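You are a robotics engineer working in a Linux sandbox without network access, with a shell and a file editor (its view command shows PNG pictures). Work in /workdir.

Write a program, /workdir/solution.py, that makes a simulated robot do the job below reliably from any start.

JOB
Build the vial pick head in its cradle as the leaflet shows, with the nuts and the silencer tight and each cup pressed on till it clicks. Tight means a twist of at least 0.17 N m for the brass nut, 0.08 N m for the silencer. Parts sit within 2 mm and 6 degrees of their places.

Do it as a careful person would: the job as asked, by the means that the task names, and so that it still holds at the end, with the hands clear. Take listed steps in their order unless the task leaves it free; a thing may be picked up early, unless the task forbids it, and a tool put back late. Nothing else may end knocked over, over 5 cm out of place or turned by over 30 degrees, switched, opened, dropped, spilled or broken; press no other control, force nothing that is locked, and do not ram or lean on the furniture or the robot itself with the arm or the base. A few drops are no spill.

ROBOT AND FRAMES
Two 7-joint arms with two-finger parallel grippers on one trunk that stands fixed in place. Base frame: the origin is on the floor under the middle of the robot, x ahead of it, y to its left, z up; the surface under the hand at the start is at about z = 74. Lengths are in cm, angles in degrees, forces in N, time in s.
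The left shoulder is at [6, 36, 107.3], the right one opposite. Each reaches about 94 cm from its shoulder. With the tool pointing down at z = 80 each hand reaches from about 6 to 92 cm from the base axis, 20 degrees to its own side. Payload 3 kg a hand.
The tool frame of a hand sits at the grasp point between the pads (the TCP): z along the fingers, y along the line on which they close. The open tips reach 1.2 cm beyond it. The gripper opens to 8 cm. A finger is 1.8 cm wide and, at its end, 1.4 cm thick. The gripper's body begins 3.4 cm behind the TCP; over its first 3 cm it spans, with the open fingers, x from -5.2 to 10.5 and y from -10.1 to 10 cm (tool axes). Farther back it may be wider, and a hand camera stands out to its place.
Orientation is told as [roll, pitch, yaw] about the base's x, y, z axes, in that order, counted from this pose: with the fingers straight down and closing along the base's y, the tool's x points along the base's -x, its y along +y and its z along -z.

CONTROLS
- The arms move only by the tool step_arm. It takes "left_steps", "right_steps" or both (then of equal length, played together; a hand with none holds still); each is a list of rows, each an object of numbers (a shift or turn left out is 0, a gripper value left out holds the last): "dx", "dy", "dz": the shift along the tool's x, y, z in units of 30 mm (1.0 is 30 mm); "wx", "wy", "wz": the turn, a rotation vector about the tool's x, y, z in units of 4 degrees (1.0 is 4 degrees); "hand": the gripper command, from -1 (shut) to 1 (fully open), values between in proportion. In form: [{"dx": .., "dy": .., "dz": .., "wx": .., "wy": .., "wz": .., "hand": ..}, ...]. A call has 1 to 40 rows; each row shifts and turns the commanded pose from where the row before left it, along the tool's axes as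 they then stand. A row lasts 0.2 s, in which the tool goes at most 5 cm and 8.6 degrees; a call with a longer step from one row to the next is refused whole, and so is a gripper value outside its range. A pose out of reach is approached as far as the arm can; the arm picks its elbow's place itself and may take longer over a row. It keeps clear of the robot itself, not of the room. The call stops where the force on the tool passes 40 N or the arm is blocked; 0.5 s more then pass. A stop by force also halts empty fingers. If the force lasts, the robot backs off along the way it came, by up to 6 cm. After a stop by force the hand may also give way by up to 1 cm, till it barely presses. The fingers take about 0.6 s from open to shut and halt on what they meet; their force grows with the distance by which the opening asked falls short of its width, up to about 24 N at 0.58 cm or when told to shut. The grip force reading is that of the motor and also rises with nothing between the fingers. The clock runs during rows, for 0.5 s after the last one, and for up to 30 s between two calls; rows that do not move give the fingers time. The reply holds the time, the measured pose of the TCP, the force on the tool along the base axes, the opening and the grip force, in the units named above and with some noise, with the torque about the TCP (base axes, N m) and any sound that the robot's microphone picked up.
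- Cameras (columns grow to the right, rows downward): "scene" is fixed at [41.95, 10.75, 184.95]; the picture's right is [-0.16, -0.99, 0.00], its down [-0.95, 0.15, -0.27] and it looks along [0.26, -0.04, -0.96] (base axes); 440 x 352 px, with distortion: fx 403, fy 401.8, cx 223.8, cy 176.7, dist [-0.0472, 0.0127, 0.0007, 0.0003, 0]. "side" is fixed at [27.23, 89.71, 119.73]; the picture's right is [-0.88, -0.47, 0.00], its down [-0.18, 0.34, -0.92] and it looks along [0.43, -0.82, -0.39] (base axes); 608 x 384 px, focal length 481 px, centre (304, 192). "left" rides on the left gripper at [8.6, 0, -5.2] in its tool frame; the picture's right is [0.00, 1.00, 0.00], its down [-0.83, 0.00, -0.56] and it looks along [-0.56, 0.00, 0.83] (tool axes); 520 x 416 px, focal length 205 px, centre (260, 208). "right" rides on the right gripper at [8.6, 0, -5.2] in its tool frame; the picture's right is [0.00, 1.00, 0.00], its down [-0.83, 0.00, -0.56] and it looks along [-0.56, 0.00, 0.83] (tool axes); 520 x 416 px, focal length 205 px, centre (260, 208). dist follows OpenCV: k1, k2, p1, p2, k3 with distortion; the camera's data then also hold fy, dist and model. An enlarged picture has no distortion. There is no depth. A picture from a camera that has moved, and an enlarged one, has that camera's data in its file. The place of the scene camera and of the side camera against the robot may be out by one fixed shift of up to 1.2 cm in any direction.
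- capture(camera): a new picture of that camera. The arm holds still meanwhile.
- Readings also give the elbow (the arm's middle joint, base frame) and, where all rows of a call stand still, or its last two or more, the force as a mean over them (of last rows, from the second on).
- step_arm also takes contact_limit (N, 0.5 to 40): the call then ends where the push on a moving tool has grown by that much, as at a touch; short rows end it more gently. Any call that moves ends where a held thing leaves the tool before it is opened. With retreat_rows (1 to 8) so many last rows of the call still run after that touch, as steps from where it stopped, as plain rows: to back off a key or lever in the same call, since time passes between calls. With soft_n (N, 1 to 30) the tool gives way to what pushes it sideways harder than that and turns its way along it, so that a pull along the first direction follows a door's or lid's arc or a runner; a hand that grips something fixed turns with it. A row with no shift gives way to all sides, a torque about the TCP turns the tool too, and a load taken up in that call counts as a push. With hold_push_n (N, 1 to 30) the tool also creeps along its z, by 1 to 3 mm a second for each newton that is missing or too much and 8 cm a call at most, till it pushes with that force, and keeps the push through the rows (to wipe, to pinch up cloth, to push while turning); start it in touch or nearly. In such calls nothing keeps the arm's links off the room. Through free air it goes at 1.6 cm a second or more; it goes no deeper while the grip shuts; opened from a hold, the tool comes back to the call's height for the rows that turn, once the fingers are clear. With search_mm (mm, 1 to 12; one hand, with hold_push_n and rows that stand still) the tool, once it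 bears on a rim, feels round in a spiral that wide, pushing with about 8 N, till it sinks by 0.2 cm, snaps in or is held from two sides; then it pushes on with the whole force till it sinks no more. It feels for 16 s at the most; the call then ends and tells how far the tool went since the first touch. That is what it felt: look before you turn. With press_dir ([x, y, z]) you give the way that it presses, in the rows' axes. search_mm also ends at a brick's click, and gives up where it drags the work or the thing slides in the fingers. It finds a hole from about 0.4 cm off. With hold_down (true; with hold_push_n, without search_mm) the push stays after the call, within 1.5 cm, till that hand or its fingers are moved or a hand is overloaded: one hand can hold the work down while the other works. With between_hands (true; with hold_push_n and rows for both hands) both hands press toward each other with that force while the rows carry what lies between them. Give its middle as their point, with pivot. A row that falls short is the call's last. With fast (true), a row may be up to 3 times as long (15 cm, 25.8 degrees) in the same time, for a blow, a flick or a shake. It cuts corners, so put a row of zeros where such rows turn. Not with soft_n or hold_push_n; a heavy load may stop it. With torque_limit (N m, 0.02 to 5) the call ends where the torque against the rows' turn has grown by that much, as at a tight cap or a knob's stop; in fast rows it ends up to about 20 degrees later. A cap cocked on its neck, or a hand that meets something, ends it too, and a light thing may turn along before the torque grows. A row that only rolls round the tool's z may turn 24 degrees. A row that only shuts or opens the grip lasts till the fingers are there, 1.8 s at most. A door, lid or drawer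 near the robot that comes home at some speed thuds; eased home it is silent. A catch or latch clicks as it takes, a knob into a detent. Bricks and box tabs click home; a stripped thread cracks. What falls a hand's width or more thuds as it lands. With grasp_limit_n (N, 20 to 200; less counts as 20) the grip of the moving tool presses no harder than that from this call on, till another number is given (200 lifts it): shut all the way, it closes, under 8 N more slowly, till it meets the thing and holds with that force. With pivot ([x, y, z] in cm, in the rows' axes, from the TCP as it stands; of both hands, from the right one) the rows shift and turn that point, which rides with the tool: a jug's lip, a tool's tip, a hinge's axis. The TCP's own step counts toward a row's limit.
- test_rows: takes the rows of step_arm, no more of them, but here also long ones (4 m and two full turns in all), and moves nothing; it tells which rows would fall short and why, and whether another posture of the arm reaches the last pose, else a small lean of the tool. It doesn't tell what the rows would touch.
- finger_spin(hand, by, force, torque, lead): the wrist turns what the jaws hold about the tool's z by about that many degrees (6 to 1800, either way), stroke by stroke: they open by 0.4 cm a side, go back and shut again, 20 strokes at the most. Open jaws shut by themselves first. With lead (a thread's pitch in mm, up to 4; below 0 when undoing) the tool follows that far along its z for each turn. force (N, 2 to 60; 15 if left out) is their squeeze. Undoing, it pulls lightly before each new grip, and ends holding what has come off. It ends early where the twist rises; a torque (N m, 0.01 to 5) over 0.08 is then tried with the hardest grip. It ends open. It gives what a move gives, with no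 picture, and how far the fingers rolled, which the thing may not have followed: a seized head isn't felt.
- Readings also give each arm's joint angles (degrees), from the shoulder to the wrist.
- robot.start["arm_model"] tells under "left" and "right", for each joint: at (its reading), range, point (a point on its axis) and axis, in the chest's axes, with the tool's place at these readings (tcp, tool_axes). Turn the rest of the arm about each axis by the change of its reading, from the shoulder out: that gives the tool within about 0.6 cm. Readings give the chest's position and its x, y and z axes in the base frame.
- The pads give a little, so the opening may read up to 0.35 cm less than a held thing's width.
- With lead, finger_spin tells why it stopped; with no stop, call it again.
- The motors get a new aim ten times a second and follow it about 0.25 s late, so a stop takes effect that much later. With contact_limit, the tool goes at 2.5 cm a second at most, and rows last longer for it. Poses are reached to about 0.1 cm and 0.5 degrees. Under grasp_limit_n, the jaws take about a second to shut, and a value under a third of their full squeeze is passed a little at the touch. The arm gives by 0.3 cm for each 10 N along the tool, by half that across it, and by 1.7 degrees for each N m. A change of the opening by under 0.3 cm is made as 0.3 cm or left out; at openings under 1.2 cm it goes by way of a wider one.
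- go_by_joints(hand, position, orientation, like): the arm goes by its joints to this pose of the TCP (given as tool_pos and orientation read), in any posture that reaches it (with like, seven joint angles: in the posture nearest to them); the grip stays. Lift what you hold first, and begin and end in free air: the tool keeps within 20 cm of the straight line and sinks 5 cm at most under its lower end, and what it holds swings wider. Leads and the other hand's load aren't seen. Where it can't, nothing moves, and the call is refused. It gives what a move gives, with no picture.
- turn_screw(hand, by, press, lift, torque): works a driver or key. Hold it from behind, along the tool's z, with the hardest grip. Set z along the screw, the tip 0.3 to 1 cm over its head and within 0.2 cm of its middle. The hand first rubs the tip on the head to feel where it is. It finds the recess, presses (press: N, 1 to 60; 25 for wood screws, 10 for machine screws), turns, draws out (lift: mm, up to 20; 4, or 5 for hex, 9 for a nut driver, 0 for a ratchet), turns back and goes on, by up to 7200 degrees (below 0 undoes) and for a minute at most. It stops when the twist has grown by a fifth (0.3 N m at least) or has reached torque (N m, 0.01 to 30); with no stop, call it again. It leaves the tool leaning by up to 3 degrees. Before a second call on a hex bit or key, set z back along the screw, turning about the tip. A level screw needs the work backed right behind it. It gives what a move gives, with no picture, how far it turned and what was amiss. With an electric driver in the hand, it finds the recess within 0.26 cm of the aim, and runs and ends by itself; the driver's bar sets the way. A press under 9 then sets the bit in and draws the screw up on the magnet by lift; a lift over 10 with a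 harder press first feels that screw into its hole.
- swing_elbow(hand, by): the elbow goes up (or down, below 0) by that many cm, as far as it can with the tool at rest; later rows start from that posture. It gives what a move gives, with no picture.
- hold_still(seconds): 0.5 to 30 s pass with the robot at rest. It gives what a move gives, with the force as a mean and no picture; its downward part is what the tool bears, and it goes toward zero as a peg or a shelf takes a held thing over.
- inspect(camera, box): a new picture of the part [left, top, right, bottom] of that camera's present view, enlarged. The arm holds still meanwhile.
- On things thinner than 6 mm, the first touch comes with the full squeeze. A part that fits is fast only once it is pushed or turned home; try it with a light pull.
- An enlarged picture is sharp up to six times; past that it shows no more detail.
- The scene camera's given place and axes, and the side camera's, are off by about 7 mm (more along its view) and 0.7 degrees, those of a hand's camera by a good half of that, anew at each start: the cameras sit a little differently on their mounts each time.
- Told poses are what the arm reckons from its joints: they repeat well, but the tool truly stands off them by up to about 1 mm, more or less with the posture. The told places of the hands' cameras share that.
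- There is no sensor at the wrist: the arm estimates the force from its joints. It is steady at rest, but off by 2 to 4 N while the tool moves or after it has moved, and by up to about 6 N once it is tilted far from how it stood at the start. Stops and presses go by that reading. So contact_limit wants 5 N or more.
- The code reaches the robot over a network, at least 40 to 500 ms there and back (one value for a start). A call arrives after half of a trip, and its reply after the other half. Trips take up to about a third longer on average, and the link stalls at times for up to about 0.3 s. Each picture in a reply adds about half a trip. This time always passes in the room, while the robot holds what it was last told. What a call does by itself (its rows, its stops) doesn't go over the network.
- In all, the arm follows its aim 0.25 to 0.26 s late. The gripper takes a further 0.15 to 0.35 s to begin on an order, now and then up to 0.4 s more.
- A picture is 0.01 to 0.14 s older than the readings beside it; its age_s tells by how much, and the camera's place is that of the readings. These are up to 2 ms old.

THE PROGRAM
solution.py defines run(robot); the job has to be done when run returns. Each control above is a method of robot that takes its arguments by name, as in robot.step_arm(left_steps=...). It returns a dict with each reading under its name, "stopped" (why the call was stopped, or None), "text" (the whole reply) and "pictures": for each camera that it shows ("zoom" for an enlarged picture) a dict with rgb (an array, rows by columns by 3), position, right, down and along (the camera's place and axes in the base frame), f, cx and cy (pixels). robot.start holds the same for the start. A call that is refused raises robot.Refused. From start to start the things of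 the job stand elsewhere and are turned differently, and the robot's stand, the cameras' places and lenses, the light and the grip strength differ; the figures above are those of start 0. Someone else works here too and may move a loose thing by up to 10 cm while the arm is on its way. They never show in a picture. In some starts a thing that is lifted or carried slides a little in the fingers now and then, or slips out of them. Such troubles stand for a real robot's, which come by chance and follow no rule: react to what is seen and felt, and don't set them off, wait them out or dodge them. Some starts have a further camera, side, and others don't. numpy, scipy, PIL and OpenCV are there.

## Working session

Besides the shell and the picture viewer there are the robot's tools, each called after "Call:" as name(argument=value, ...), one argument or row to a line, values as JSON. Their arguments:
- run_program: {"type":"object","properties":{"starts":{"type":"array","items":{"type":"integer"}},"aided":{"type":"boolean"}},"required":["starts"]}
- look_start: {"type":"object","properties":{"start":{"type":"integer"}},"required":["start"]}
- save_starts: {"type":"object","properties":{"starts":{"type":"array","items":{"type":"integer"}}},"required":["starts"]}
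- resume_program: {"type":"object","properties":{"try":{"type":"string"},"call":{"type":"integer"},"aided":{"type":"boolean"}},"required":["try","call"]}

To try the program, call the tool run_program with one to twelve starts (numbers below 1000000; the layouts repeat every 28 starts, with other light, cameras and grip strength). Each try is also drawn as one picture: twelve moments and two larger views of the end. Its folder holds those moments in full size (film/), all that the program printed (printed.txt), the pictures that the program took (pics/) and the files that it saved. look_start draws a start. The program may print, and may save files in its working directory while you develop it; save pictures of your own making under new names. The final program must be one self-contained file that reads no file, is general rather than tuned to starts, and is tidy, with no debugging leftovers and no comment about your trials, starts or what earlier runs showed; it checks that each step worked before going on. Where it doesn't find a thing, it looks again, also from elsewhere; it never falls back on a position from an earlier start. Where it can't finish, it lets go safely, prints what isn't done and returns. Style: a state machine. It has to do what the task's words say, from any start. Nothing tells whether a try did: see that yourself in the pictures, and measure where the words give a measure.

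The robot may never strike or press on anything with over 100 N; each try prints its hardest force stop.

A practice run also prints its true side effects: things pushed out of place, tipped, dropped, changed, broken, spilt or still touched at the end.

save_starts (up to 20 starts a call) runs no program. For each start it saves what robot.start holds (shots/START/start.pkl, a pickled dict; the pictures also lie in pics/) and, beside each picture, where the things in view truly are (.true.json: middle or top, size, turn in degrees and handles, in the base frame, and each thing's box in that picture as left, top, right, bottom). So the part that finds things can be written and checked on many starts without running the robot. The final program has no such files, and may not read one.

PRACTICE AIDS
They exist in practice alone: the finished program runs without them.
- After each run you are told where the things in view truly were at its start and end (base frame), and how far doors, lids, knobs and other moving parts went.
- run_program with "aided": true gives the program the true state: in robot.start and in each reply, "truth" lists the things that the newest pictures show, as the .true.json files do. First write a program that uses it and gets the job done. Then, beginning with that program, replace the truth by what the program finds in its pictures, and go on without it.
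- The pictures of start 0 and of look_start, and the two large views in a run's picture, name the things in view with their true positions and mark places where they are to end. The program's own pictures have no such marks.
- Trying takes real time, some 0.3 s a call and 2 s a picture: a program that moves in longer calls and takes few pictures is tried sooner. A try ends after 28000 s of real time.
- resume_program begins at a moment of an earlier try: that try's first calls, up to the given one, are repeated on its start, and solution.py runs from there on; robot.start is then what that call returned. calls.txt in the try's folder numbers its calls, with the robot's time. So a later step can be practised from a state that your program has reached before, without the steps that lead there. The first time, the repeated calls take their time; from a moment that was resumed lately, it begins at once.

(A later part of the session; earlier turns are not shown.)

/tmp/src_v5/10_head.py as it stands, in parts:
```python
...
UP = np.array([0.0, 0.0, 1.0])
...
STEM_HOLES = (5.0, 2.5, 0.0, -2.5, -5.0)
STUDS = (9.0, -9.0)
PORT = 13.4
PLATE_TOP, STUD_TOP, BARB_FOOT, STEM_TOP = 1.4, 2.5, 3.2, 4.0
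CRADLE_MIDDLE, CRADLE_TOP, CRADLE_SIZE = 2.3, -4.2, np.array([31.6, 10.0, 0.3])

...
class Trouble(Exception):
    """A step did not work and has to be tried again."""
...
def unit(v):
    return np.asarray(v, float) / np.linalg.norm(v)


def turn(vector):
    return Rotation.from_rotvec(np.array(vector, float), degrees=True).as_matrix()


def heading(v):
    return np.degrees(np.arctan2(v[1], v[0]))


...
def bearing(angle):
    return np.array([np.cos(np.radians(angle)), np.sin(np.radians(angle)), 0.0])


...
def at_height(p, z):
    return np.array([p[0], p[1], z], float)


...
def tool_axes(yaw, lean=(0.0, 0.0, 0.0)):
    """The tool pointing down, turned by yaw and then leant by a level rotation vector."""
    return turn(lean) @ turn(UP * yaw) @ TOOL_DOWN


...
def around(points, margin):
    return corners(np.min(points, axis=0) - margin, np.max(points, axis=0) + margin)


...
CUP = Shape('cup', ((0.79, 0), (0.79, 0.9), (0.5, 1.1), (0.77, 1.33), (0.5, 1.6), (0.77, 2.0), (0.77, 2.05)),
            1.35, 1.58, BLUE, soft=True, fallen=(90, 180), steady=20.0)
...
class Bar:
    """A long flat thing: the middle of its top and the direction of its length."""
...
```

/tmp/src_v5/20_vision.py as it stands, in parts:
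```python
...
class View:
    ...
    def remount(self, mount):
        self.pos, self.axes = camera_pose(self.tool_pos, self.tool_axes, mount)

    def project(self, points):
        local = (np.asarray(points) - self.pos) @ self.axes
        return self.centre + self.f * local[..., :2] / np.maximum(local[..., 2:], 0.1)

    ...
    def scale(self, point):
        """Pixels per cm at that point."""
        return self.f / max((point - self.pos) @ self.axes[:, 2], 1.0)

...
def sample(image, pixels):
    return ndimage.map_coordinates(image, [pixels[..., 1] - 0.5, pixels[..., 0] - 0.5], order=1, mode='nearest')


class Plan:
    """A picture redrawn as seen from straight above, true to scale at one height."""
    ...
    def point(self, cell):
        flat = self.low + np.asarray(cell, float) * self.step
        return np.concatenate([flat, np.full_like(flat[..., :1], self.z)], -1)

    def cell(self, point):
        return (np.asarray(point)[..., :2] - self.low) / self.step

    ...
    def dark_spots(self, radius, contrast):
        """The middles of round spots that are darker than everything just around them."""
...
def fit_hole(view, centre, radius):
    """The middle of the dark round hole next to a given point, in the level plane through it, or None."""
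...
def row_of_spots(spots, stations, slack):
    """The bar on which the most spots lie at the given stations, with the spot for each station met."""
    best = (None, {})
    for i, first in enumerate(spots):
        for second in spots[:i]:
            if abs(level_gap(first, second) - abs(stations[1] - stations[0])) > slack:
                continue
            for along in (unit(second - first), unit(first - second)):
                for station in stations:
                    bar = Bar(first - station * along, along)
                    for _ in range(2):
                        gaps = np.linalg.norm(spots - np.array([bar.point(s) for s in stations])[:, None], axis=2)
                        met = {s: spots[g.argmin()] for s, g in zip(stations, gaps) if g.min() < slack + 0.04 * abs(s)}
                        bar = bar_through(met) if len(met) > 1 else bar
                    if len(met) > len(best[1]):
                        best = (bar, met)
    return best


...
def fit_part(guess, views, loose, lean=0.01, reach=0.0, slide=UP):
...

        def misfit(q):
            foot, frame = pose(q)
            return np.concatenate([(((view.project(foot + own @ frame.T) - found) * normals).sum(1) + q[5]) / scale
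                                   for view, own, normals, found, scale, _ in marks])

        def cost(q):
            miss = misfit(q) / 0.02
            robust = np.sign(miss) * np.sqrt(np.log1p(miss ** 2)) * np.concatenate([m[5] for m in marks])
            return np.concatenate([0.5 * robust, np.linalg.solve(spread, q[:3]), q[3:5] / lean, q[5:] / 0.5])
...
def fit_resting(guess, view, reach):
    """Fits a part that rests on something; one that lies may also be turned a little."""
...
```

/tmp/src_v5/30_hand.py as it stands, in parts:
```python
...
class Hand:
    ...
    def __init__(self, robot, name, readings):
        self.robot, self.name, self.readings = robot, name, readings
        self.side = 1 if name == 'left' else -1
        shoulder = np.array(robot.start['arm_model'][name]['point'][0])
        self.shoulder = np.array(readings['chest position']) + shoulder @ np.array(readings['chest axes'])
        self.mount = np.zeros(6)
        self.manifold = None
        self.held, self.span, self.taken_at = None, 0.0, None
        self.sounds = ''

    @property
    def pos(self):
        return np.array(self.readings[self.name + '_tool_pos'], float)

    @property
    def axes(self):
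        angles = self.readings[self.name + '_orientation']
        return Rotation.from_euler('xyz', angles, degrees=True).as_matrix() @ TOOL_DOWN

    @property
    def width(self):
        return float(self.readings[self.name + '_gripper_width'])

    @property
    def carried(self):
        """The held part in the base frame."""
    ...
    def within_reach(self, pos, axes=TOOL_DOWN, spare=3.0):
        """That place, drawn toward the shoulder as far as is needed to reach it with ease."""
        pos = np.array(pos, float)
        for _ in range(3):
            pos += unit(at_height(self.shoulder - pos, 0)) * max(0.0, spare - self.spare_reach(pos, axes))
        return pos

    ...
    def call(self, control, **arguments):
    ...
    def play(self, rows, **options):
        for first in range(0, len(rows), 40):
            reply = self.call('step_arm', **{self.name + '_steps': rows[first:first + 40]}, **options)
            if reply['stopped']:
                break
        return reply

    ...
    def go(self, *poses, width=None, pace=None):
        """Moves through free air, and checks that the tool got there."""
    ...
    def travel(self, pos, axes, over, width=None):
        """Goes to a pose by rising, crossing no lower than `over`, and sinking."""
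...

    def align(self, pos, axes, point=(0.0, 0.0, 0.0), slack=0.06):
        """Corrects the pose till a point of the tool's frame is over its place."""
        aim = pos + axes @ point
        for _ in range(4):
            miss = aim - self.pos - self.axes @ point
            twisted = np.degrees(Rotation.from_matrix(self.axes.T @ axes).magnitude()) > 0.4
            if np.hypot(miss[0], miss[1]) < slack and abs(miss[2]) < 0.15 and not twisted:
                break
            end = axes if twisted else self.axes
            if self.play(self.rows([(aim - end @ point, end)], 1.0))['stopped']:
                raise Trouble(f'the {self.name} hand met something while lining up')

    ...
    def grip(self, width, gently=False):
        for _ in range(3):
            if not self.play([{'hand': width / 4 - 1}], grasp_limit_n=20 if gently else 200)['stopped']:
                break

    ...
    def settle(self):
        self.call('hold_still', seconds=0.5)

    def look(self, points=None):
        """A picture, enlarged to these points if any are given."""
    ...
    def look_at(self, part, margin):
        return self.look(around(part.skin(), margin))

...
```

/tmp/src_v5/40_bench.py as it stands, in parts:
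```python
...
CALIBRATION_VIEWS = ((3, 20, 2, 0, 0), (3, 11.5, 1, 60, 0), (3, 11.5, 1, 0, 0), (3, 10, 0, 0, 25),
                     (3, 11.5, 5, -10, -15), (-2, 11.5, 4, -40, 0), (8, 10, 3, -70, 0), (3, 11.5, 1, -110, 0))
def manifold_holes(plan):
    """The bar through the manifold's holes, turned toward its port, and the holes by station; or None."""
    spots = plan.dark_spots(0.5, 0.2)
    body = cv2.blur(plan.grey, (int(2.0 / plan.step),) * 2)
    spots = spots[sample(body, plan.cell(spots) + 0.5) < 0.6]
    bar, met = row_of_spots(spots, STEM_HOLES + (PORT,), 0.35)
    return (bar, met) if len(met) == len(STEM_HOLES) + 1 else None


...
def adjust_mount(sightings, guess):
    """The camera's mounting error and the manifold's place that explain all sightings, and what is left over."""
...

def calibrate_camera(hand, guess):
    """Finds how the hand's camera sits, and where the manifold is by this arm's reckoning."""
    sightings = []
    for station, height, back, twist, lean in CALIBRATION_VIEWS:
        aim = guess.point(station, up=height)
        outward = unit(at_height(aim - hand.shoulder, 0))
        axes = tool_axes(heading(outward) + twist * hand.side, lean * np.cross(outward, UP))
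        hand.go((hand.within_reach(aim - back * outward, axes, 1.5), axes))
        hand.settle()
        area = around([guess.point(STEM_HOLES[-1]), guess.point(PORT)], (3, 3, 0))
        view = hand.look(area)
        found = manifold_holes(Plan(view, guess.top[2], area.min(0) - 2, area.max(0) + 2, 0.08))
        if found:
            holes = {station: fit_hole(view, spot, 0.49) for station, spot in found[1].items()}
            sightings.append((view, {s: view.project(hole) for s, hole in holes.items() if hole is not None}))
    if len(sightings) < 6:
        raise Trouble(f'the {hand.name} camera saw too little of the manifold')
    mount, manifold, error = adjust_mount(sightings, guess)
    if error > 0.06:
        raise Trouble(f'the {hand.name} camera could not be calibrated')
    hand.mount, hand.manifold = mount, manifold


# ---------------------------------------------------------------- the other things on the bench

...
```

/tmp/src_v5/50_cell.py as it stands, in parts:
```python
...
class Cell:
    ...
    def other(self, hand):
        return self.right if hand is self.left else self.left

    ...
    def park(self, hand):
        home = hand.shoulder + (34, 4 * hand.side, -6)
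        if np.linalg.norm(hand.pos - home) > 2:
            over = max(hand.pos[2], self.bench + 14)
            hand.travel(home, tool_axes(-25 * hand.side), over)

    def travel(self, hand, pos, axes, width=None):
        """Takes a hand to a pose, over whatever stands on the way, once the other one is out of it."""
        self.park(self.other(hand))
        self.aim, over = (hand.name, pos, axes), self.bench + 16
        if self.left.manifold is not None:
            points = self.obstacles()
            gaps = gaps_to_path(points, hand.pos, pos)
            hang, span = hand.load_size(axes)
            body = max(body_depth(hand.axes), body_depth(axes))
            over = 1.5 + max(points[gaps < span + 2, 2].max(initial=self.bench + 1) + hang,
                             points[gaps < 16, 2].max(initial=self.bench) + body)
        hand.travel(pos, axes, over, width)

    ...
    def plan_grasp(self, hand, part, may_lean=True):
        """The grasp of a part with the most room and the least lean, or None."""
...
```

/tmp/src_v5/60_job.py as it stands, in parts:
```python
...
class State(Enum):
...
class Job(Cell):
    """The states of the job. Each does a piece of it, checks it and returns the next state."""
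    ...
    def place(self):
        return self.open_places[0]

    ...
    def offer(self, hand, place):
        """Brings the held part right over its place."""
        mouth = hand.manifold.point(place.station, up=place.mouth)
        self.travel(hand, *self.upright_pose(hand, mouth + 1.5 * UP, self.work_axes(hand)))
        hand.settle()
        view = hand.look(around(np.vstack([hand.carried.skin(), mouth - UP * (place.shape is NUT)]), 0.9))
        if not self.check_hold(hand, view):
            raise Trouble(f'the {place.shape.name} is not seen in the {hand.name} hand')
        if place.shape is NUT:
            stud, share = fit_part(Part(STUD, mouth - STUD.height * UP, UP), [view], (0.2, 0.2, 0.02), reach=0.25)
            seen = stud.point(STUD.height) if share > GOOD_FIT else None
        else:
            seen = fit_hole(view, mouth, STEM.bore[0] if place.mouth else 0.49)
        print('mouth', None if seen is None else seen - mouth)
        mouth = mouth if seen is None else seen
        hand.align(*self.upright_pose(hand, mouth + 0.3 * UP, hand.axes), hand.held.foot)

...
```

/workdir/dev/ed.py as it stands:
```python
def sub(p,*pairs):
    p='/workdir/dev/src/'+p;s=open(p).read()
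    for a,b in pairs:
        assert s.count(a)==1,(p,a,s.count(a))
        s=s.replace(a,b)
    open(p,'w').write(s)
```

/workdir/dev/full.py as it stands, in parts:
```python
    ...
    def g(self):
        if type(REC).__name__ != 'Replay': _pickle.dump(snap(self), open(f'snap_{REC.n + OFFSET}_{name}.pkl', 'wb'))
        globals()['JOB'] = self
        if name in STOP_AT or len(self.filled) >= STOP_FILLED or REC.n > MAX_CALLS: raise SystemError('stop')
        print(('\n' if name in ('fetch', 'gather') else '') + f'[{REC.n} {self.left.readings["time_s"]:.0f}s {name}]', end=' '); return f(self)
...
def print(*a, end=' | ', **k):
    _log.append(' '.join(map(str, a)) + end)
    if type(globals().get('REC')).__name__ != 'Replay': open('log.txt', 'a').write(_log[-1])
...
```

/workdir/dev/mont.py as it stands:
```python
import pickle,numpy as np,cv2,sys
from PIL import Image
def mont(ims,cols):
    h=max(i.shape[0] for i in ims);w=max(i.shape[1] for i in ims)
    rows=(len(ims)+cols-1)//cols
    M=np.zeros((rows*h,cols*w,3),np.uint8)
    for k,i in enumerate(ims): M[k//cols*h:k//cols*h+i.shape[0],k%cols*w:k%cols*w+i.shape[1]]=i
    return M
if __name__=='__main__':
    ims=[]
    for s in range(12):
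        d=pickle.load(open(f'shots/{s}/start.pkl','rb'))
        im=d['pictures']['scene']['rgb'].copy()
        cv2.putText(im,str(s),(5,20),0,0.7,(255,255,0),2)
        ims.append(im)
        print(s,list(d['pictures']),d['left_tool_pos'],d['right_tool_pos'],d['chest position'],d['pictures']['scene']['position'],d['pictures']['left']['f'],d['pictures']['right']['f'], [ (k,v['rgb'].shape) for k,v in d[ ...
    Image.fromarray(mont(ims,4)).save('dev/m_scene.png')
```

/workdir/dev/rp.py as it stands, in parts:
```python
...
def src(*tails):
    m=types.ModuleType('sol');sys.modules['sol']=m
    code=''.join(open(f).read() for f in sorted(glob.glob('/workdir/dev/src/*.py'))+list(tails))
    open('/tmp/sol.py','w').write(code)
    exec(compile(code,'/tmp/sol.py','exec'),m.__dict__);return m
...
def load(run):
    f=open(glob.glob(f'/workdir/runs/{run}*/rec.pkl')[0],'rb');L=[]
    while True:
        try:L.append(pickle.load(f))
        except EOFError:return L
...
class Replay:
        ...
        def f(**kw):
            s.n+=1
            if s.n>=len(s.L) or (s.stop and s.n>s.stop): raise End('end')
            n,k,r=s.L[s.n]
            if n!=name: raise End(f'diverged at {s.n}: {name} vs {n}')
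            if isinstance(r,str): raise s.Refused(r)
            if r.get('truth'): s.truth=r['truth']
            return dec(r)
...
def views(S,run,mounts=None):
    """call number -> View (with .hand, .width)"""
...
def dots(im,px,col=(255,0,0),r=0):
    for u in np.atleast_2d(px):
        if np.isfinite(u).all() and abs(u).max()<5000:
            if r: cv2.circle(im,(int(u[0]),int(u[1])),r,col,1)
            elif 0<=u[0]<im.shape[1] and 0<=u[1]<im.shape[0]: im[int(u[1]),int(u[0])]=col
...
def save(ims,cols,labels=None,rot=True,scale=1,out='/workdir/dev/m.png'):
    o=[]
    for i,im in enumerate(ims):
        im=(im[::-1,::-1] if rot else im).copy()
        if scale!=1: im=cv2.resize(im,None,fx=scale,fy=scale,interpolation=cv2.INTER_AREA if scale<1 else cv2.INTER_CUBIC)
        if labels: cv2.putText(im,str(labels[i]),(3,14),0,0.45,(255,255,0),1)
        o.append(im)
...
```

View /workdir/dev/m.png

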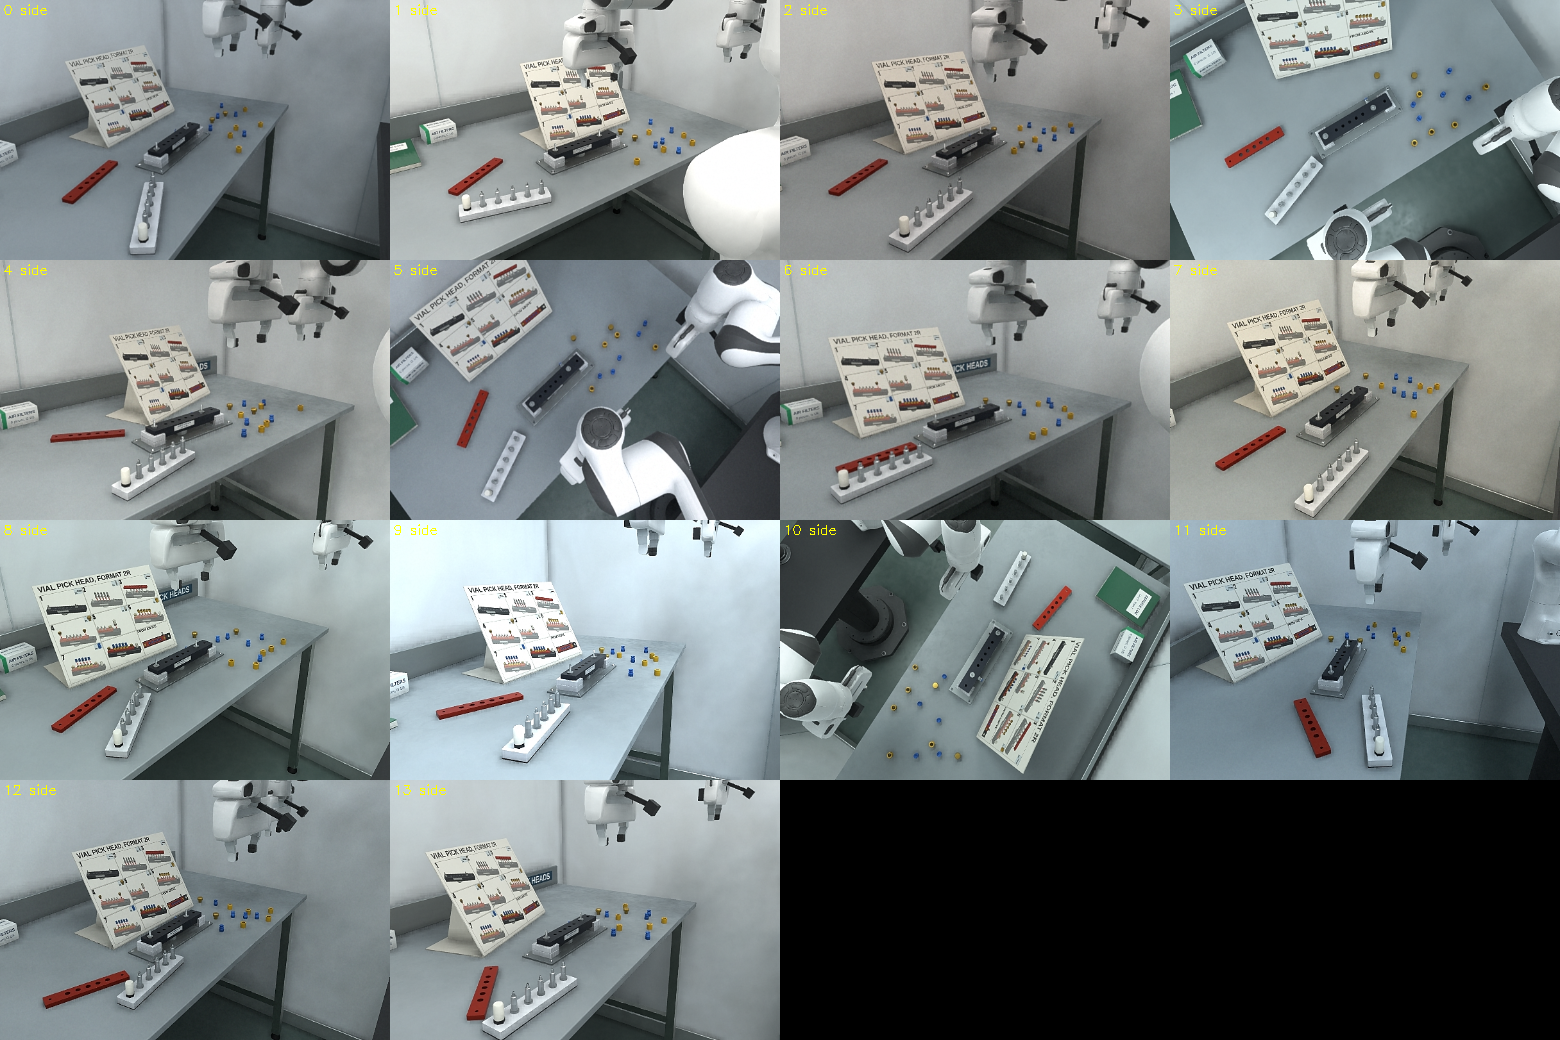

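```bash
cd /workdir/dev; ./cl 028_start2 427-433 230; ./cl 028_start2 486-492 230; python3 - <<'E'
from rp import *
for run in ('028_start2','028_start6','028_start9','028_start11'):
    L=load(run);o=[]
    for i,(n,k,r) in enumerate(L):
        if k.get('grasp_limit_n')==20:
            h='left' if 'left_steps' in k else 'right'
            o.append((i,r[h+'_gripper_width'],r[h+'_grip_force'],round(r['time_s']-L[i-1][2]['time_s'],1),'STOP' if r['stopped'] else ''))
    print(run,o)
print(L[0][2].keys())
L=load('028_start2');print(L[430][2]['text'][-700:])
E
python3 rp.py 028_start9 -n 1-27 -c 5 -s 0.6
```

```text
428 inspect {}
429 1262s {L: 14, cl: 9} [63.41, 7.89, 75.28] [0.0, -0.1, -60.2] F [-1.0, 2.1, 2.4] w 2.82 0.0 
430 1264s {L: 1, 'grasp_limit_n': 20} [63.47, 7.91, 75.48] [0.1, -0.2, -60.2] F [-1.1, 1.4, 2.6] w 1.11 17.5 stopped in row 1 (left hand): the force on the tool passed i stops so far=1, the hardest at 40 N 
431 1265s {L: 1, 'grasp_limit_n': 20} [63.47, 7.91, 75.49] [0.1, -0.2, -60.2] F [-1.5, 1.7, 3.6] w 1.11 17.2  stops so far=1, the hardest at 40 N
432 1266s {L: 1} [63.39, 7.92, 76.14] [0.1, -0.2, -60.3] F [-0.7, 0.6, -0.8] w 1.11 17.9  stops so far=1, the hardest at 40 N
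433 1270s {L: 15} [77.02, 6.86, 85.6] [-0.2, 0.0, -89.6] F [-1.9, 0.1, -1.5] w 1.38 24.3  stops so far=1, the hardest at 40 N
487 inspect {}
488 1362s {L: 15, cl: 9} [59.76, -6.02, 75.29] [0.1, -0.1, -60.3] F [-0.7, -0.4, 0.8] w 2.79 0.1  stops so far=1, the hardest at 40 N
489 1364s {L: 1, 'grasp_limit_n': 20} [59.81, -6.06, 75.5] [0.2, -0.2, -60.3] F [-1.6, -0.2, 0.1] w 1.08 19.0 stopped in row 1 (left hand): the force on the tool passed i stops so far=2, the hardest at 40 N 
490 1365s {L: 1, 'grasp_limit_n': 20} [59.83, -6.09, 75.51] [0.2, -0.2, -60.3] F [-1.5, -0.4, 0.0] w 1.08 18.3  stops so far=2, the hardest at 40 N
491 1366s {L: 1} [59.8, -6.06, 76.24] [0.2, -0.2, -60.3] F [-1.5, 1.6, -1.0] w 1.08 18.5  stops so far=2, the hardest at 40 N
492 1371s {L: 23} [77.04, 14.27, 85.66] [0.2, 0.1, -90.1] F [-2.2, 0.5, -0.6] w 1.23 21.0  stops so far=2, the hardest at 40 N
028_start2 [(76, 1.14, 16.0, 1.5, ''), (115, 1.08, 18.2, 1.5, ''), (128, 1.11, 16.6, 2.5, ''), (430, 1.11, 17.5, 1.7, 'STOP'), (431, 1.11, 17.2, 1.0, ''), (451, 1.11, 16.2, 1.7, ''), (470, 1.11, 17.2, 1.7, ''), (489, 1.08, 19.0, 1.6, 'STOP'), (490, 1.08, 18.3, 1.0, ''), (509, 1.11, 17.3, 1.8, '')]
028_start6 [(102, 1.12, 17.8, 2.0, ''), (115, 1.12, 17.4, 1.8, ''), (141, 1.12, 16.1, 1.5, ''), (154, 1.12, 16.9, 1.8, ''), (447, 1.16, 14.7, 1.6, ''), (466, 1.12, 17.1, 1.7, ''), (485, 1.16, 13.9, 1.6, ''), (504, 1.12, 18.0, 2.0, ''), (523, 1.12, 15.7, 1.5, '')]
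028_start9 [(141, 1.1, 17.6, 2.0, ''), (162, 1.1, 17.7, 1.8, ''), (175, 1.1, 17.8, 1.9, ''), (201, 1.12, 17.9, 2.3, ''), (494, 1.17, 16.3, 1.7, ''), (513, 1.16, 17.4, 1.7, ''), (533, 1.1, 18.5, 2.1, ''), (552, 1.17, 17.8, 1.7, ''), (571, 1.16, 17.2, 1.7, '')]
028_start11 [(89, 1.12, 16.4, 1.3, ''), (115, 1.12, 17.8, 1.3, ''), (128, 1.12, 15.9, 1.7, ''), (156, 1.12, 16.3, 1.4, ''), (441, 1.14, 16.0, 1.3, ''), (461, 1.12, 14.6, 1.4, ''), (480, 1.12, 16.6, 1.6, ''), (500, 1.12, 15.9, 1.4, ''), (519, 1.12, 16.7, 1.7, '')]
dict_keys(['stopped', 'text', 'time_s', 'left_tool_pos', 'left_orientation', 'left_force', 'left_wrist_torque', 'left_gripper_width', 'left_grip_force', 'left_joint angles', 'left_elbow', 'right_tool_pos', 'right_orientation', 'right_force', 'right_wrist_torque', 'right_gripper_width', 'right_grip_force', 'right_joint angles', 'right_elbow', 'chest position', 'chest axes', 'truth', 'pictures', 'arm_model'])
11]
right_tool_pos: [39.89, -40.04, 101.15]
right_orientation: [0.1, -0.3, 25.0]
right_force: [-0.8, 1.7, 2.1]
right_mean force: [-1.77, 1.86, 2.52]
right_wrist_torque: [0.03, 0.03, 0.08]
right_gripper_width: 3.06
right_grip_force: 0.0
right_joint angles: [6.0, -34.0, -13.3, 159.9, -8.9, 53.6, -24.8]
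right_elbow: [-4.8, -39.02, 137.99]
left joints allow a turn about the tool's z of: [210.0, -180.0]
chest position: [0.02, -0.01, 107.31]
chest axes: [[1.0, 0.0, 0.0], [0.0, 1.0, 0.0], [0.0, 0.0, 1.0]]
stops so far: 1, the hardest at 40 N
stopped in row 1 (left hand): the force on the tool passed its limit at 40 N (the readings are from after the stop); the commanded pose is now the measured one
[3, 6, 9, 12, 15, 18, 21, 24, 27]
```

View /workdir/dev/m.png

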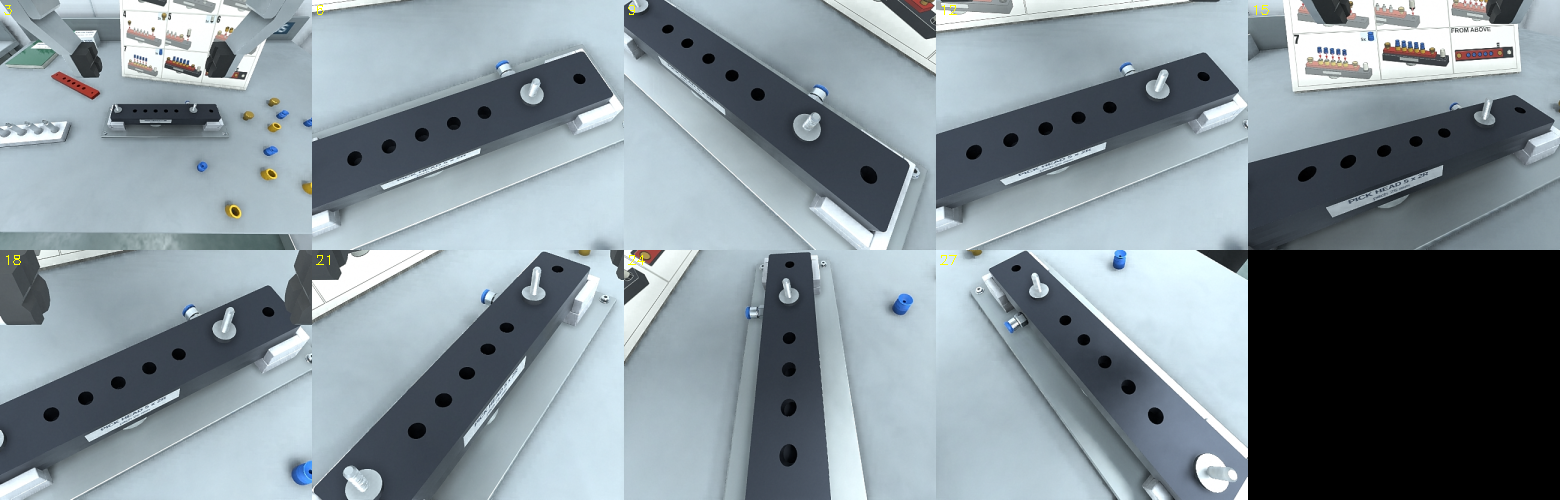

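```bash
cd /workdir/dev; cat > t26.py <<'E'
from rp import *
S=src()
V=views(S,'028_start9')
v=V[3];g=S.manifold_holes(S.Plan(v,74+4.58,v.tool_pos-28,v.tool_pos+28,0.12))[0];print(g)
ims=[]
for n in (6,9,12,15,18,21,24,27):
    v=V[n];area=S.around([g.point(-5),g.point(13.4)],(3,3,0))
    plan=S.Plan(v,g.top[2],area.min(0)-2,area.max(0)+2,0.08)
    spots=plan.dark_spots(0.5,0.2);body=cv2.blur(plan.grey,(25,25));b=S.sample(body,plan.cell(spots)+0.5)
    bar,met=S.row_of_spots(spots[b<0.6],S.STEM_HOLES+(S.PORT,),0.35)
    print(n,len(spots),np.round(b,2),list(met))
    im=np.clip(plan.rgb*400,0,255).astype(np.uint8);dots(im,plan.cell(spots),(255,0,0),8);ims.append(im)
    if n==12: print(spots)
save(ims,8,rot=False,scale=1.4)
E
python3 t26.py
```

```text
Bar(top=array([77.62, 11.93, 78.58]), along=array([ 0., -1.,  0.]))
6 6 [0.3  0.29 0.29 0.3  0.31 0.32] [5.0, 2.5, 0.0, -2.5, -5.0, 13.4]
9 6 [0.28 0.27 0.27 0.29 0.3  0.31] [5.0, 2.5, 0.0, -2.5, -5.0, 13.4]
12 6 [0.28 0.26 0.27 0.28 0.29 0.3 ] [5.0, 2.5, 0.0, -2.5, -5.0, 13.4]
[[77.34 -2.07 78.58]
 [77.34  6.89 78.58]
 [77.42  9.53 78.58]
 [77.42 12.25 78.58]
 [77.34 14.81 78.58]
 [77.34 17.45 78.58]]
15 6 [0.27 0.23 0.23 0.23 0.24 0.25] [5.0, 2.5, 0.0, -2.5, -5.0]
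18 5 [0.28 0.28 0.29 0.3  0.31] [5.0, 2.5, 0.0, -2.5, -5.0]
21 6 [0.33 0.28 0.27 0.27 0.27 0.26] [5.0, 2.5, 0.0, -2.5, -5.0, 13.4]
24 5 [0.28 0.24 0.25 0.29 0.33] [5.0, 2.5, 0.0, -2.5, 13.4]
27 6 [0.32 0.27 0.27 0.23 0.29 0.44] [5.0, 2.5, 0.0, -2.5, -5.0, 13.4]
```

View /workdir/dev/m.png

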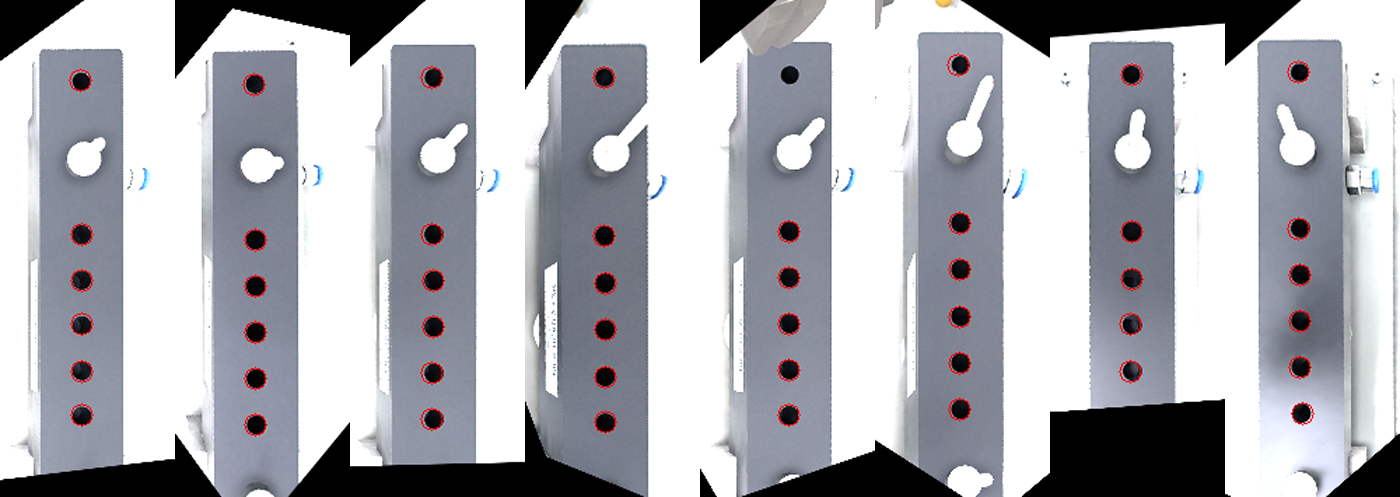

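```bash
cd /workdir/dev; python3 - <<'E'
from ed import sub
sub('20_vision.py',("slack + 0.04 * abs(s)}","slack + 0.07 * abs(s)}"))
s=open('src/40_bench.py').read()
a=s.index('def calibrate_camera');b=s.index('# ---------------------------------------------------------------- the other things')
s=s[:a]+'''def fit_mount(views, guess):
    """The camera's mounting error and the manifold's place from pictures of its holes: first roughly, then finely."""
    low, high = np.sort([guess.point(STEM_HOLES[-1]), guess.point(PORT)], axis=0)
    rows = [(view, manifold_holes(Plan(view, guess.top[2], low - 5, high + 5, 0.08))) for view in views]
    sightings = [(view, row[1]) for view, row in rows if row]
    for least in (18, 24, 34):
        if sum(len(holes) for _, holes in sightings) < least:
            raise Trouble('the camera saw too little of the manifold')
        mount, guess, error = adjust_mount(sightings, guess)
        sightings = []
        for view in views:
            view.remount(mount)
            holes = {station: fit_hole(view, guess.point(station), HOLE_RADIUS) for station in STEM_HOLES + (PORT,)}
            sightings.append((view, {station: hole for station, hole in holes.items() if hole is not None}))
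    if error > 0.06:
        raise Trouble('the camera could not be calibrated')
    return mount, guess


def calibrate_camera(hand, guess):
    """Finds how the hand's camera sits, and where the manifold is by this arm's reckoning."""
    views = []
    for station, height, back, twist, lean in CALIBRATION_VIEWS:
        aim = guess.point(station, up=height)
        outward = unit(at_height(aim - hand.shoulder, 0))
        axes = tool_axes(heading(outward) + twist * hand.side, lean * np.cross(outward, UP))
        hand.go((hand.within_reach(aim - back * outward, axes, 1.5), axes))
        hand.settle()
        views.append(hand.look(around([guess.point(STEM_HOLES[-1]), guess.point(PORT)], (3, 3, 0))))
    hand.mount, hand.manifold = fit_mount(views, guess)


'''+s[b:]
open('src/40_bench.py','w').write(s)
sub('40_bench.py',
('''    def misfit(q):
        bar, misses = Bar(q[6:9], bearing(q[9])), []
        for view, holes in sightings:
            view.remount(q[:6])
            misses += [(view.project(bar.point(station)) - pixel) / view.scale(bar.point(station))
                       for station, pixel in holes.items()]
        return np.concatenate(misses)
''','''    seen = [(view, {station: view.project(hole) for station, hole in holes.items()}) for view, holes in sightings]

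    def misfit(q):
        bar, misses = Bar(q[6:9], bearing(q[9])), []
        for view, pixels in seen:
            view.remount(q[:6])
            misses += [(view.project(bar.point(station)) - pixel) / view.scale(bar.point(station))
                       for station, pixel in pixels.items()]
        return np.concatenate(misses)
'''),
("plan.dark_spots(0.5, 0.2)","plan.dark_spots(HOLE_RADIUS, 0.2)"))
sub('10_head.py',("PORT = 13.4\n","PORT = 13.4\nHOLE_RADIUS = 0.49\n"))
sub('60_job.py',("STEM.bore[0] if place.mouth else 0.49","STEM.bore[0] if place.mouth else HOLE_RADIUS"))
E
cat > t27.py <<'E'
from rp import *
import glob,pickle,time
S=src()
am=S.adjust_mount;info=[]
def am2(s,g):
    r=am(s,g);info.append((sum(len(h) for _,h in s),round(r[2],3)));return r
S.adjust_mount=am2
for run in ('019_start0','019_start7','023_start4','023_start8','028_start2','028_start6','028_start9','028_start11'):
    V=views(S,run);L=load(run);ids=sorted(V)
    d=pickle.load(open(sorted(glob.glob(f'/workdir/runs/{run}/snap_*_fetch.pkl'))[0],'rb'))
    # series of 8 inspects each after a hold_still, 3 calls apart
    i=0;g=None
    while i<len(ids) and ids[i]<150:
        n=ids[i]
        if L[n][0]=='capture' and V[n].hand=='left' and g is None:
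            v=V[n];f=S.manifold_holes(S.Plan(v,78.58,v.tool_pos-28,v.tool_pos+28,0.12));g=f and f[0]
        ser=ids[i:i+8]
        if all(L[k][0]=='inspect' and L[k-1][0]=='hold_still' for k in ser) and ser[-1]-ser[0]<26:
            h=V[n].hand;info.clear();t=time.time()
            try: m,b=S.fit_mount([V[k] for k in ser],g);print(run,h,n,m,'d',m-np.array(d[h]['mount'][1]),b.top,info,round(time.time()-t,1))
            except S.Trouble as e: print(run,h,n,e,info)
            i+=8
        else: i+=1
E
timeout 550 python3 t27.py
```

```text
019_start0 left 6 [-0.09  0.13 -0.69 -0.04  0.25 -0.17] d [-0.01  0.01  0.    0.01  0.02 -0.01] [76.96 12.   78.52] [(42, 0.042), (47, 0.018), (47, 0.018)] 4.1
019_start0 right 36 [ 0.04 -0.15 -0.5   0.37 -0.03  0.09] d [-0.  0. -0.  0.  0.  0.] [76.98 12.01 78.61] [(48, 0.039), (48, 0.011), (48, 0.011)] 4.1
019_start7 left 6 [-0.04  0.12 -0.22 -0.28  0.11  0.03] d [ 0.01 -0.04  0.03 -0.02 -0.02  0.  ] [77.03 11.97 78.61] [(36, 0.04), (47, 0.013), (47, 0.013)] 4.0
019_start7 right 36 [ 0.21 -0.23 -0.18  0.18 -0.02 -0.01] d [-0.  0. -0.  0.  0. -0.] [77.01 11.96 78.57] [(48, 0.033), (48, 0.01), (48, 0.01)] 3.9
023_start4 left 6 [-0.44  0.13  0.3  -0.01  0.11  0.14] d [ 0.02 -0.01  0.01  0.01 -0.07  0.05] [76.93 11.81 78.63] [(36, 0.041), (47, 0.019), (47, 0.019)] 3.8
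023_start4 right 36 [ 0.31 -0.11 -0.04  0.13 -0.25  0.  ] d [ 0. -0.  0.  0.  0.  0.] [76.98 11.99 78.61] [(48, 0.033), (48, 0.019), (48, 0.019)] 4.1
023_start8 left 6 [ 0.18 -0.14  0.24  0.07 -0.02 -0.28] d [ 0.01 -0.01  0.01 -0.01 -0.03  0.02] [77.04 12.16 78.56] [(36, 0.049), (47, 0.024), (47, 0.023)] 3.8
023_start8 right 36 [ 0.44  0.06  0.63  0.26 -0.48 -0.41] d [ 0.  0. -0.  0. -0.  0.] [77.   12.02 78.58] [(48, 0.044), (48, 0.021), (48, 0.021)] 4.0
028_start2 left 6 [-0.41 -0.11 -0.13  0.09  0.2  -0.17] d [-0.   -0.01 -0.   -0.01 -0.    0.04] [77.   11.96 78.55] [(36, 0.037), (47, 0.008), (47, 0.008)] 4.1
028_start2 right 36 [ 0.09 -0.17 -0.08  0.18 -0.09  0.12] d [-0.  0.  0.  0.  0. -0.] [77.1  11.88 78.56] [(48, 0.04), (47, 0.019), (47, 0.019)] 3.9
028_start6 left 6 [-0.37  0.28  0.24 -0.41 -0.19 -0.33] d [-0.    0.02 -0.01  0.02  0.    0.02] [77.01 11.93 78.64] [(36, 0.031), (47, 0.013), (47, 0.013)] 4.0
028_start6 right 36 [ 0.24 -0.07 -0.11  0.18 -0.    0.02] d [-0. -0.  0. -0.  0. -0.] [76.86 12.04 78.61] [(48, 0.032), (47, 0.016), (47, 0.017)] 4.0
028_start9 left 6 [-0.27 -0.32  0.86  0.24  0.43  0.01] d [-0.02 -0.07  0.02 -0.1   0.03  0.21] [77.   12.01 78.57] [(36, 0.038), (47, 0.017), (47, 0.017)] 4.0
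028_start9 left 32 [-0.29 -0.24  0.82  0.39  0.46  0.05] d [-0.04  0.02 -0.03  0.06  0.06  0.24] [77.   12.   78.63] [(36, 0.039), (47, 0.015), (47, 0.015)] 4.0
028_start9 left 58 [-0.24 -0.26  0.85  0.33  0.36 -0.12] d [ 0.01 -0.01  0.   -0.   -0.03  0.07] [77.   12.01 78.6 ] [(36, 0.038), (47, 0.011), (47, 0.011)] 4.0
028_start9 right 88 [-0.15  0.02  0.54  0.25 -0.24 -0.23] d [0. 0. 0. 0. 0. 0.] [76.95 12.01 78.51] [(48, 0.034), (48, 0.012), (48, 0.012)] 4.0
028_start11 left 6 [-0.54  0.13  0.85  0.19  0.14  0.2 ] d [ 0.01  0.04 -0.02  0.05 -0.03  0.06] [76.99 12.03 78.59] [(36, 0.041), (47, 0.021), (47, 0.021)] 3.9
028_start11 right 36 [-0.39  0.01  0.33 -0.49  0.18  0.08] d [-0. -0.  0. -0.  0. -0.] [76.97 12.06 78.73] [(48, 0.037), (48, 0.016), (48, 0.016)] 3.9
```

```bash
cd /workdir/dev; python3 - <<'E'
from ed import sub
sub('30_hand.py',
("""        self.mount = np.zeros(6)
        self.manifold = None
""","""        self.plain_joints = list(readings[name + '_joint angles'])
        self.mount = np.zeros(6)
        self.manifold = None
"""),
("""    @property
    def carried(self):""","""    @property
    def wound_up(self):
        \"\"\"Tells whether the arm is so far from its plain posture that the elbow may swing out on a straight way.\"\"\"
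        joints = self.readings[self.name + '_joint angles']
        return max(abs(joints[2]), abs(joints[4])) > 45 or joints[5] < -10

    @property
    def carried(self):"""),
("""    def align(self, pos,""","""    def retire(self, over):
        \"\"\"Rises, and goes back beside the trunk by the joints, which brings the elbow on top again.\"\"\"
        home, yaw = self.shoulder + (34, 4 * self.side, -6), -25 * self.side
        if np.linalg.norm(self.pos - home) < 2:
            return
        if self.pos[2] < over - 0.3:
            self.go((self.within_reach(at_height(self.pos, over), self.axes, 0.0), self.axes))
        try:
            self.call('go_by_joints', hand=self.name, position=home.tolist(), orientation=[0, 0, yaw],
                      like=self.plain_joints)
        except Trouble:
            self.go((home, tool_axes(yaw)))
        if np.linalg.norm(self.pos - home) > 2:
            raise Trouble(f'the {self.name} arm did not get out of the way')

    def align(self, pos,"""))
sub('50_cell.py',
("""        home = hand.shoulder + (34, 4 * hand.side, -6)
        if np.linalg.norm(hand.pos - home) > 2:
            over = max(hand.pos[2], self.bench + 14)
            hand.travel(home, tool_axes(-25 * hand.side), over)
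""","""        hand.retire(self.bench + 20)
"""),
("""        self.park(self.other(hand))
""","""        self.park(self.other(hand))
        if hand.wound_up and not hand.held:
            self.park(hand)
"""))
E
cd ..; python3 dev/mksnap.py 028_start6 189_fetch; cat > dev/x8.py <<'E'

def _exp(self):
    L, R = self.left, self.right
    L.plain_joints = [15.8, 0.7, 6.5, 123.7, -0.1, 55.6, 22.3]; R.plain_joints = [6.0, -14.8, 6.2, 142.4, 2.0, 52.5, 10.6]
    t = R.readings['time_s']; self.park(R)
    print('parked', R.pos, R.readings['right_joint angles'], R.readings['right_elbow'], R.readings['time_s'] - t, R.readings['text'][-400:])
    cups = [p for p in self.loose if p.shape is CUP and self.plan_grasp(L, p, False)]
    for cup, h in zip(cups, (1.28, 1.42, 1.55)):
        g = self.plan_grasp(L, cup, False)
        self.travel(L, g.pos + 4.5 * UP, g.axes, 2.8); L.settle()
        seen, share = fit_resting(cup, L.look_at(cup, 1.0), 0.8)
        pos = at_height(seen.foot, self.bench + h); out = []
        for i in range(16):
            axes = turn(UP * 7 * (i % 4)) @ g.axes
            L.go((pos, axes), pace=0.7); L.align(pos, axes); z = L.pos[2]
            r = L.play([{'hand': -1.0}], grasp_limit_n=20)
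            out.append((round(z - 74, 2), L.width, L.readings['left_force'][2], 'STOP' if r['stopped'] else ''))
            L.grip(2.8)
        print('\nH', h, out)
        L.go((pos + 5 * UP, g.axes))
    self.park(L); print('parked', L.pos, L.readings['left_joint angles'], L.readings['left_elbow'])
    return State.DONE
Job.fetch = _exp
E
sed -i 's/shoulder = np.array(robot.start\[.arm_model.\]\[name\]\[.point.\]\[0\])/&/' dev/src/30_hand.py; dev/build.sh dev/rec.py dev/snap.py dev/x8.py dev/full.py
```

```text
/workdir/runs/028_start6/snap_189_fetch.pkl
2061 solution.py
```

Call:
resume_program(
  try="028_start6",
  call=189,
  aided=true,
)

```text
start 6: the program ran to its end; ended at 571 s after 211 calls; force stops 4, the hardest at 40 N; side effects: none; picture: runs/029_start6/film.png
truly, at the start (base frame, cm): red keeper plate middle [76.9, 39.0, 74.5], turned -90.0 degrees; cup stem middle [67.1, 47.8, 77.1], turned -88.0 degrees; yellow spacer middle [58.3, 0.5, 74.9], turned -64.0 degrees; cup stem middle [67.2, 44.0, 77.1], turned -88.0 degrees; yellow spacer middle [57.8, -4.5, 74.9], turned -63.0 degrees; cup stem middle [67.3, 40.2, 77.1], turned -88.0 degrees; yellow spacer middle [59.9, -21.6, 74.9], turned -83.0 degrees; cup stem middle [67.5, 36.5, 77.1], turned -88.0 degrees; yellow spacer middle [65.2, -26.3, 74.9], turned -119.0 degrees; cup stem middle [67.6, 32.7, 77.1], turned -88.0 degrees; yellow spacer middle [74.9, -23.8, 74.9], turned -129.0 degrees; silencer middle [66.9, 51.6, 77.1], turned -88.0 degrees; suction cup middle [72.3, -12.6, 75.0], turned -71.0 degrees; suction cup middle [78.7, -17.6, 75.0], turned -94.0 degrees; suction cup middle [58.9, -13.4, 75.0], turned -61.0 degrees; suction cup middle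 [70.4, -25.7, 75.0], turned -104.0 degrees
truly, at the end (base frame, cm): red keeper plate middle [76.9, 39.0, 74.5], turned -90.0 degrees; cup stem middle [67.1, 47.8, 77.1], turned -88.0 degrees; yellow spacer middle [58.3, 0.5, 74.9], turned -64.0 degrees; cup stem middle [67.2, 44.0, 77.1], turned -88.0 degrees; yellow spacer middle [57.8, -4.5, 74.9], turned -63.0 degrees; cup stem middle [67.3, 40.2, 77.1], turned -88.0 degrees; yellow spacer middle [63.5, 7.9, 74.9], turned -83.0 degrees; cup stem middle [67.5, 36.5, 77.1], turned -88.0 degrees; yellow spacer middle [68.0, 6.4, 74.9], turned -119.0 degrees; cup stem middle [67.6, 32.7, 77.1], turned -88.0 degrees; yellow spacer middle [59.0, 9.5, 74.9], turned -129.0 degrees; silencer middle [66.9, 51.6, 77.1], turned -88.0 degrees; suction cup middle [66.5, 1.9, 75.0], turned -70.0 degrees; suction cup middle [60.4, 14.0, 75.0], turned -71.0 degrees; suction cup middle [59.0, -13.4, 75.0], turned -50.0 degrees; suction cup middle [64.9, 12.3, 75.0], turned -28.0 degrees
filled 0 , 1.12, 1.1, ''), (np.float64(1.58), 1.12, 3.3, ''), (np.float64(1.59), 1.12, -0.1, '')] | parked [ 40.03  39.99 101.33] [18.8, -36.5, -26.1, 159.2, -18.6, 55.5, -16.8] [-5.02, 43.6, 137.1] | calls 211 cpu 2 {'step_arm': (203, 294), 'go_by_joints': (2, 6), 'hold_still': (3, 4), 'inspect': (3, 3)} |
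```

```bash
cd /workdir; cat runs/029_start6/log.txt | cut -c1-1200; dev/cl 029_start6 1-4 2>/dev/null || (cd dev; ./cl 029_start6 1-4 250)
```

```text
[0 307s fetch] parked [ 39.98 -39.97 101.33] [14.7, -35.4, -21.9, 159.3, -15.5, 55.0, -19.5] [-4.92, -42.01, 137.49] 6.7000000000000455  -39.97, 101.33]
right_orientation: [-0.2, 0.1, 25.1]
right_force: [0.9, 0.0, -2.1]
right_wrist_torque: [-0.22, 0.06, -0.02]
right_gripper_width: 3.4
right_grip_force: 0.0
right_joint angles: [14.7, -35.4, -21.9, 159.3, -15.5, 55.0, -19.5]
right_elbow: [-4.92, -42.01, 137.49]
chest position: [-0.02, -0.01, 107.29]
chest axes: [[1.0, -0.0001, 0.0001], [0.0001, 1.0, -0.0001], [-0.0001, 0.0001, 1.0]] | 
H 1.28 [(np.float64(1.34), 1.12, 0.9, ''), (np.float64(1.31), 1.12, 0.9, ''), (np.float64(1.33), 1.12, 1.4, ''), (np.float64(1.34), 1.12, 1.6, ''), (np.float64(1.32), 1.12, 0.4, ''), (np.float64(1.3), 1.12, -0.1, ''), (np.float64(1.26), 1.16, -0.9, ''), (np.float64(1.27), 1.12, 0.5, ''), (np.float64(1.3), 1.12, -0.9, ''), (np.float64(1.28), 1.12, -0.3, ''), (np.float64(1.27), 1.12, -0.5, ''), (np.float64(1.25), 1.12, 1.7, 'STOP'), (np.float64(1.29), 1.08, 5.3, 'STOP'), (np.float64(1.23), 1.12, 5.4, ''), (np.float64(1.22), 1.12, 0.1, ''), (np.float64(1.33), 1.12, -0.6, '')] | 
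H 1.42 [(np.float64(1.46), 1.12, 2.5, ''), (np.float64(1.45), 1.16, 2.5, ''), (np.float64(1.48), 1.12, 2.0, ''), (np.float64(1.46), 1.12, 0.8, ''), (np.float64(1.38), 1.12, 0.1, ''), (np.float64(1.51), 1.12, -1.1, ''), (np.float64(1.4), 1.16, 1.3, ''), (np.float64(1.42), 1.16, 1.1, ''), (np.float64(1.43), 1.12, 0.3, ''), (np.float64(1.37), 1.12, 3.5, 'STOP'), (np.float64(1.43), 1.16, 2.9, ''), (np.float64(1.48), 1.12, 0.2, ''), (np.float64(1.42), 1.12, -0.2, ''), (np.float64(1.49), 1.16, 1.4, ''), (np.float64(1.5), 1.12, 0.4, ''), (np.float64(1.38), 1.16, 1.6, 'STOP')] | 
H 1.55 [(np.float64(1.48), 1.16, 0.0, ''), (np.float64(1.55), 1.12, -0.4, ''), (np.float64(1.58), 1.12, 0.9, ''), (np.float64(1.57), 1.12, 0.6, ''), (np.float64(1.61), 1.12, 0.0, ''), (np.float64(1.58), 1.12, -0.7, ''), (np.float64(1.59), 1.16, -1.8, ''), (np.float64(1.55), 1.12, -2.4, ''), (np.float64(1.57), 1.12, -1.3, ''), (np.float64(1.61), 1.12, -0.6, ''), (np.float64(1.6), 1.12, -0.6, ''), (np.float64(1.59), 1.12, -0.2, ''), (np.float64(1.57), 1.12, 0.6, ''), (np.float64(1.58), 1.12, 1.1, ''), (np.float64(1.58), 1.12, 3.3, ''), (np.float64(1.59), 1.12, -0.1, '')] | parked [ 40.03  39.99 101.33] [18.8, -36.5, -26.1, 159.2, -18.6, 55.5, -16.8] [-5.02, 43.6, 137.1] | calls 211 cpu 2 {'step_arm': (203, 294), 'go_by_joints': (2, 6), 'hold_still': (3, 4), 'inspect': (3, 3)} | 
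1 309s {R: 7} [61.45, -4.58, 94.0] [0.0, 50.6, -129.9] F [0.4, -0.1, -1.7] w 3.4 0.1 
2 314s go_by_ {'hand': 'right', 'position': [39.99, -40.01, 101.29360000000001], 'orientation': [0, 0, 25], 'like': [6.0, -14.8, 6.2, 142.4, 2.0, 52.5, 10.6]} [39.98, -39.97, 101.33] [-0.2, 0.1, 25.1]
3 318s {L: 18} [58.66, -13.33, 79.91] [-0.1, 0.3, -59.9] F [0.2, 0.8, 0.0] w 2.8 0.0 
```

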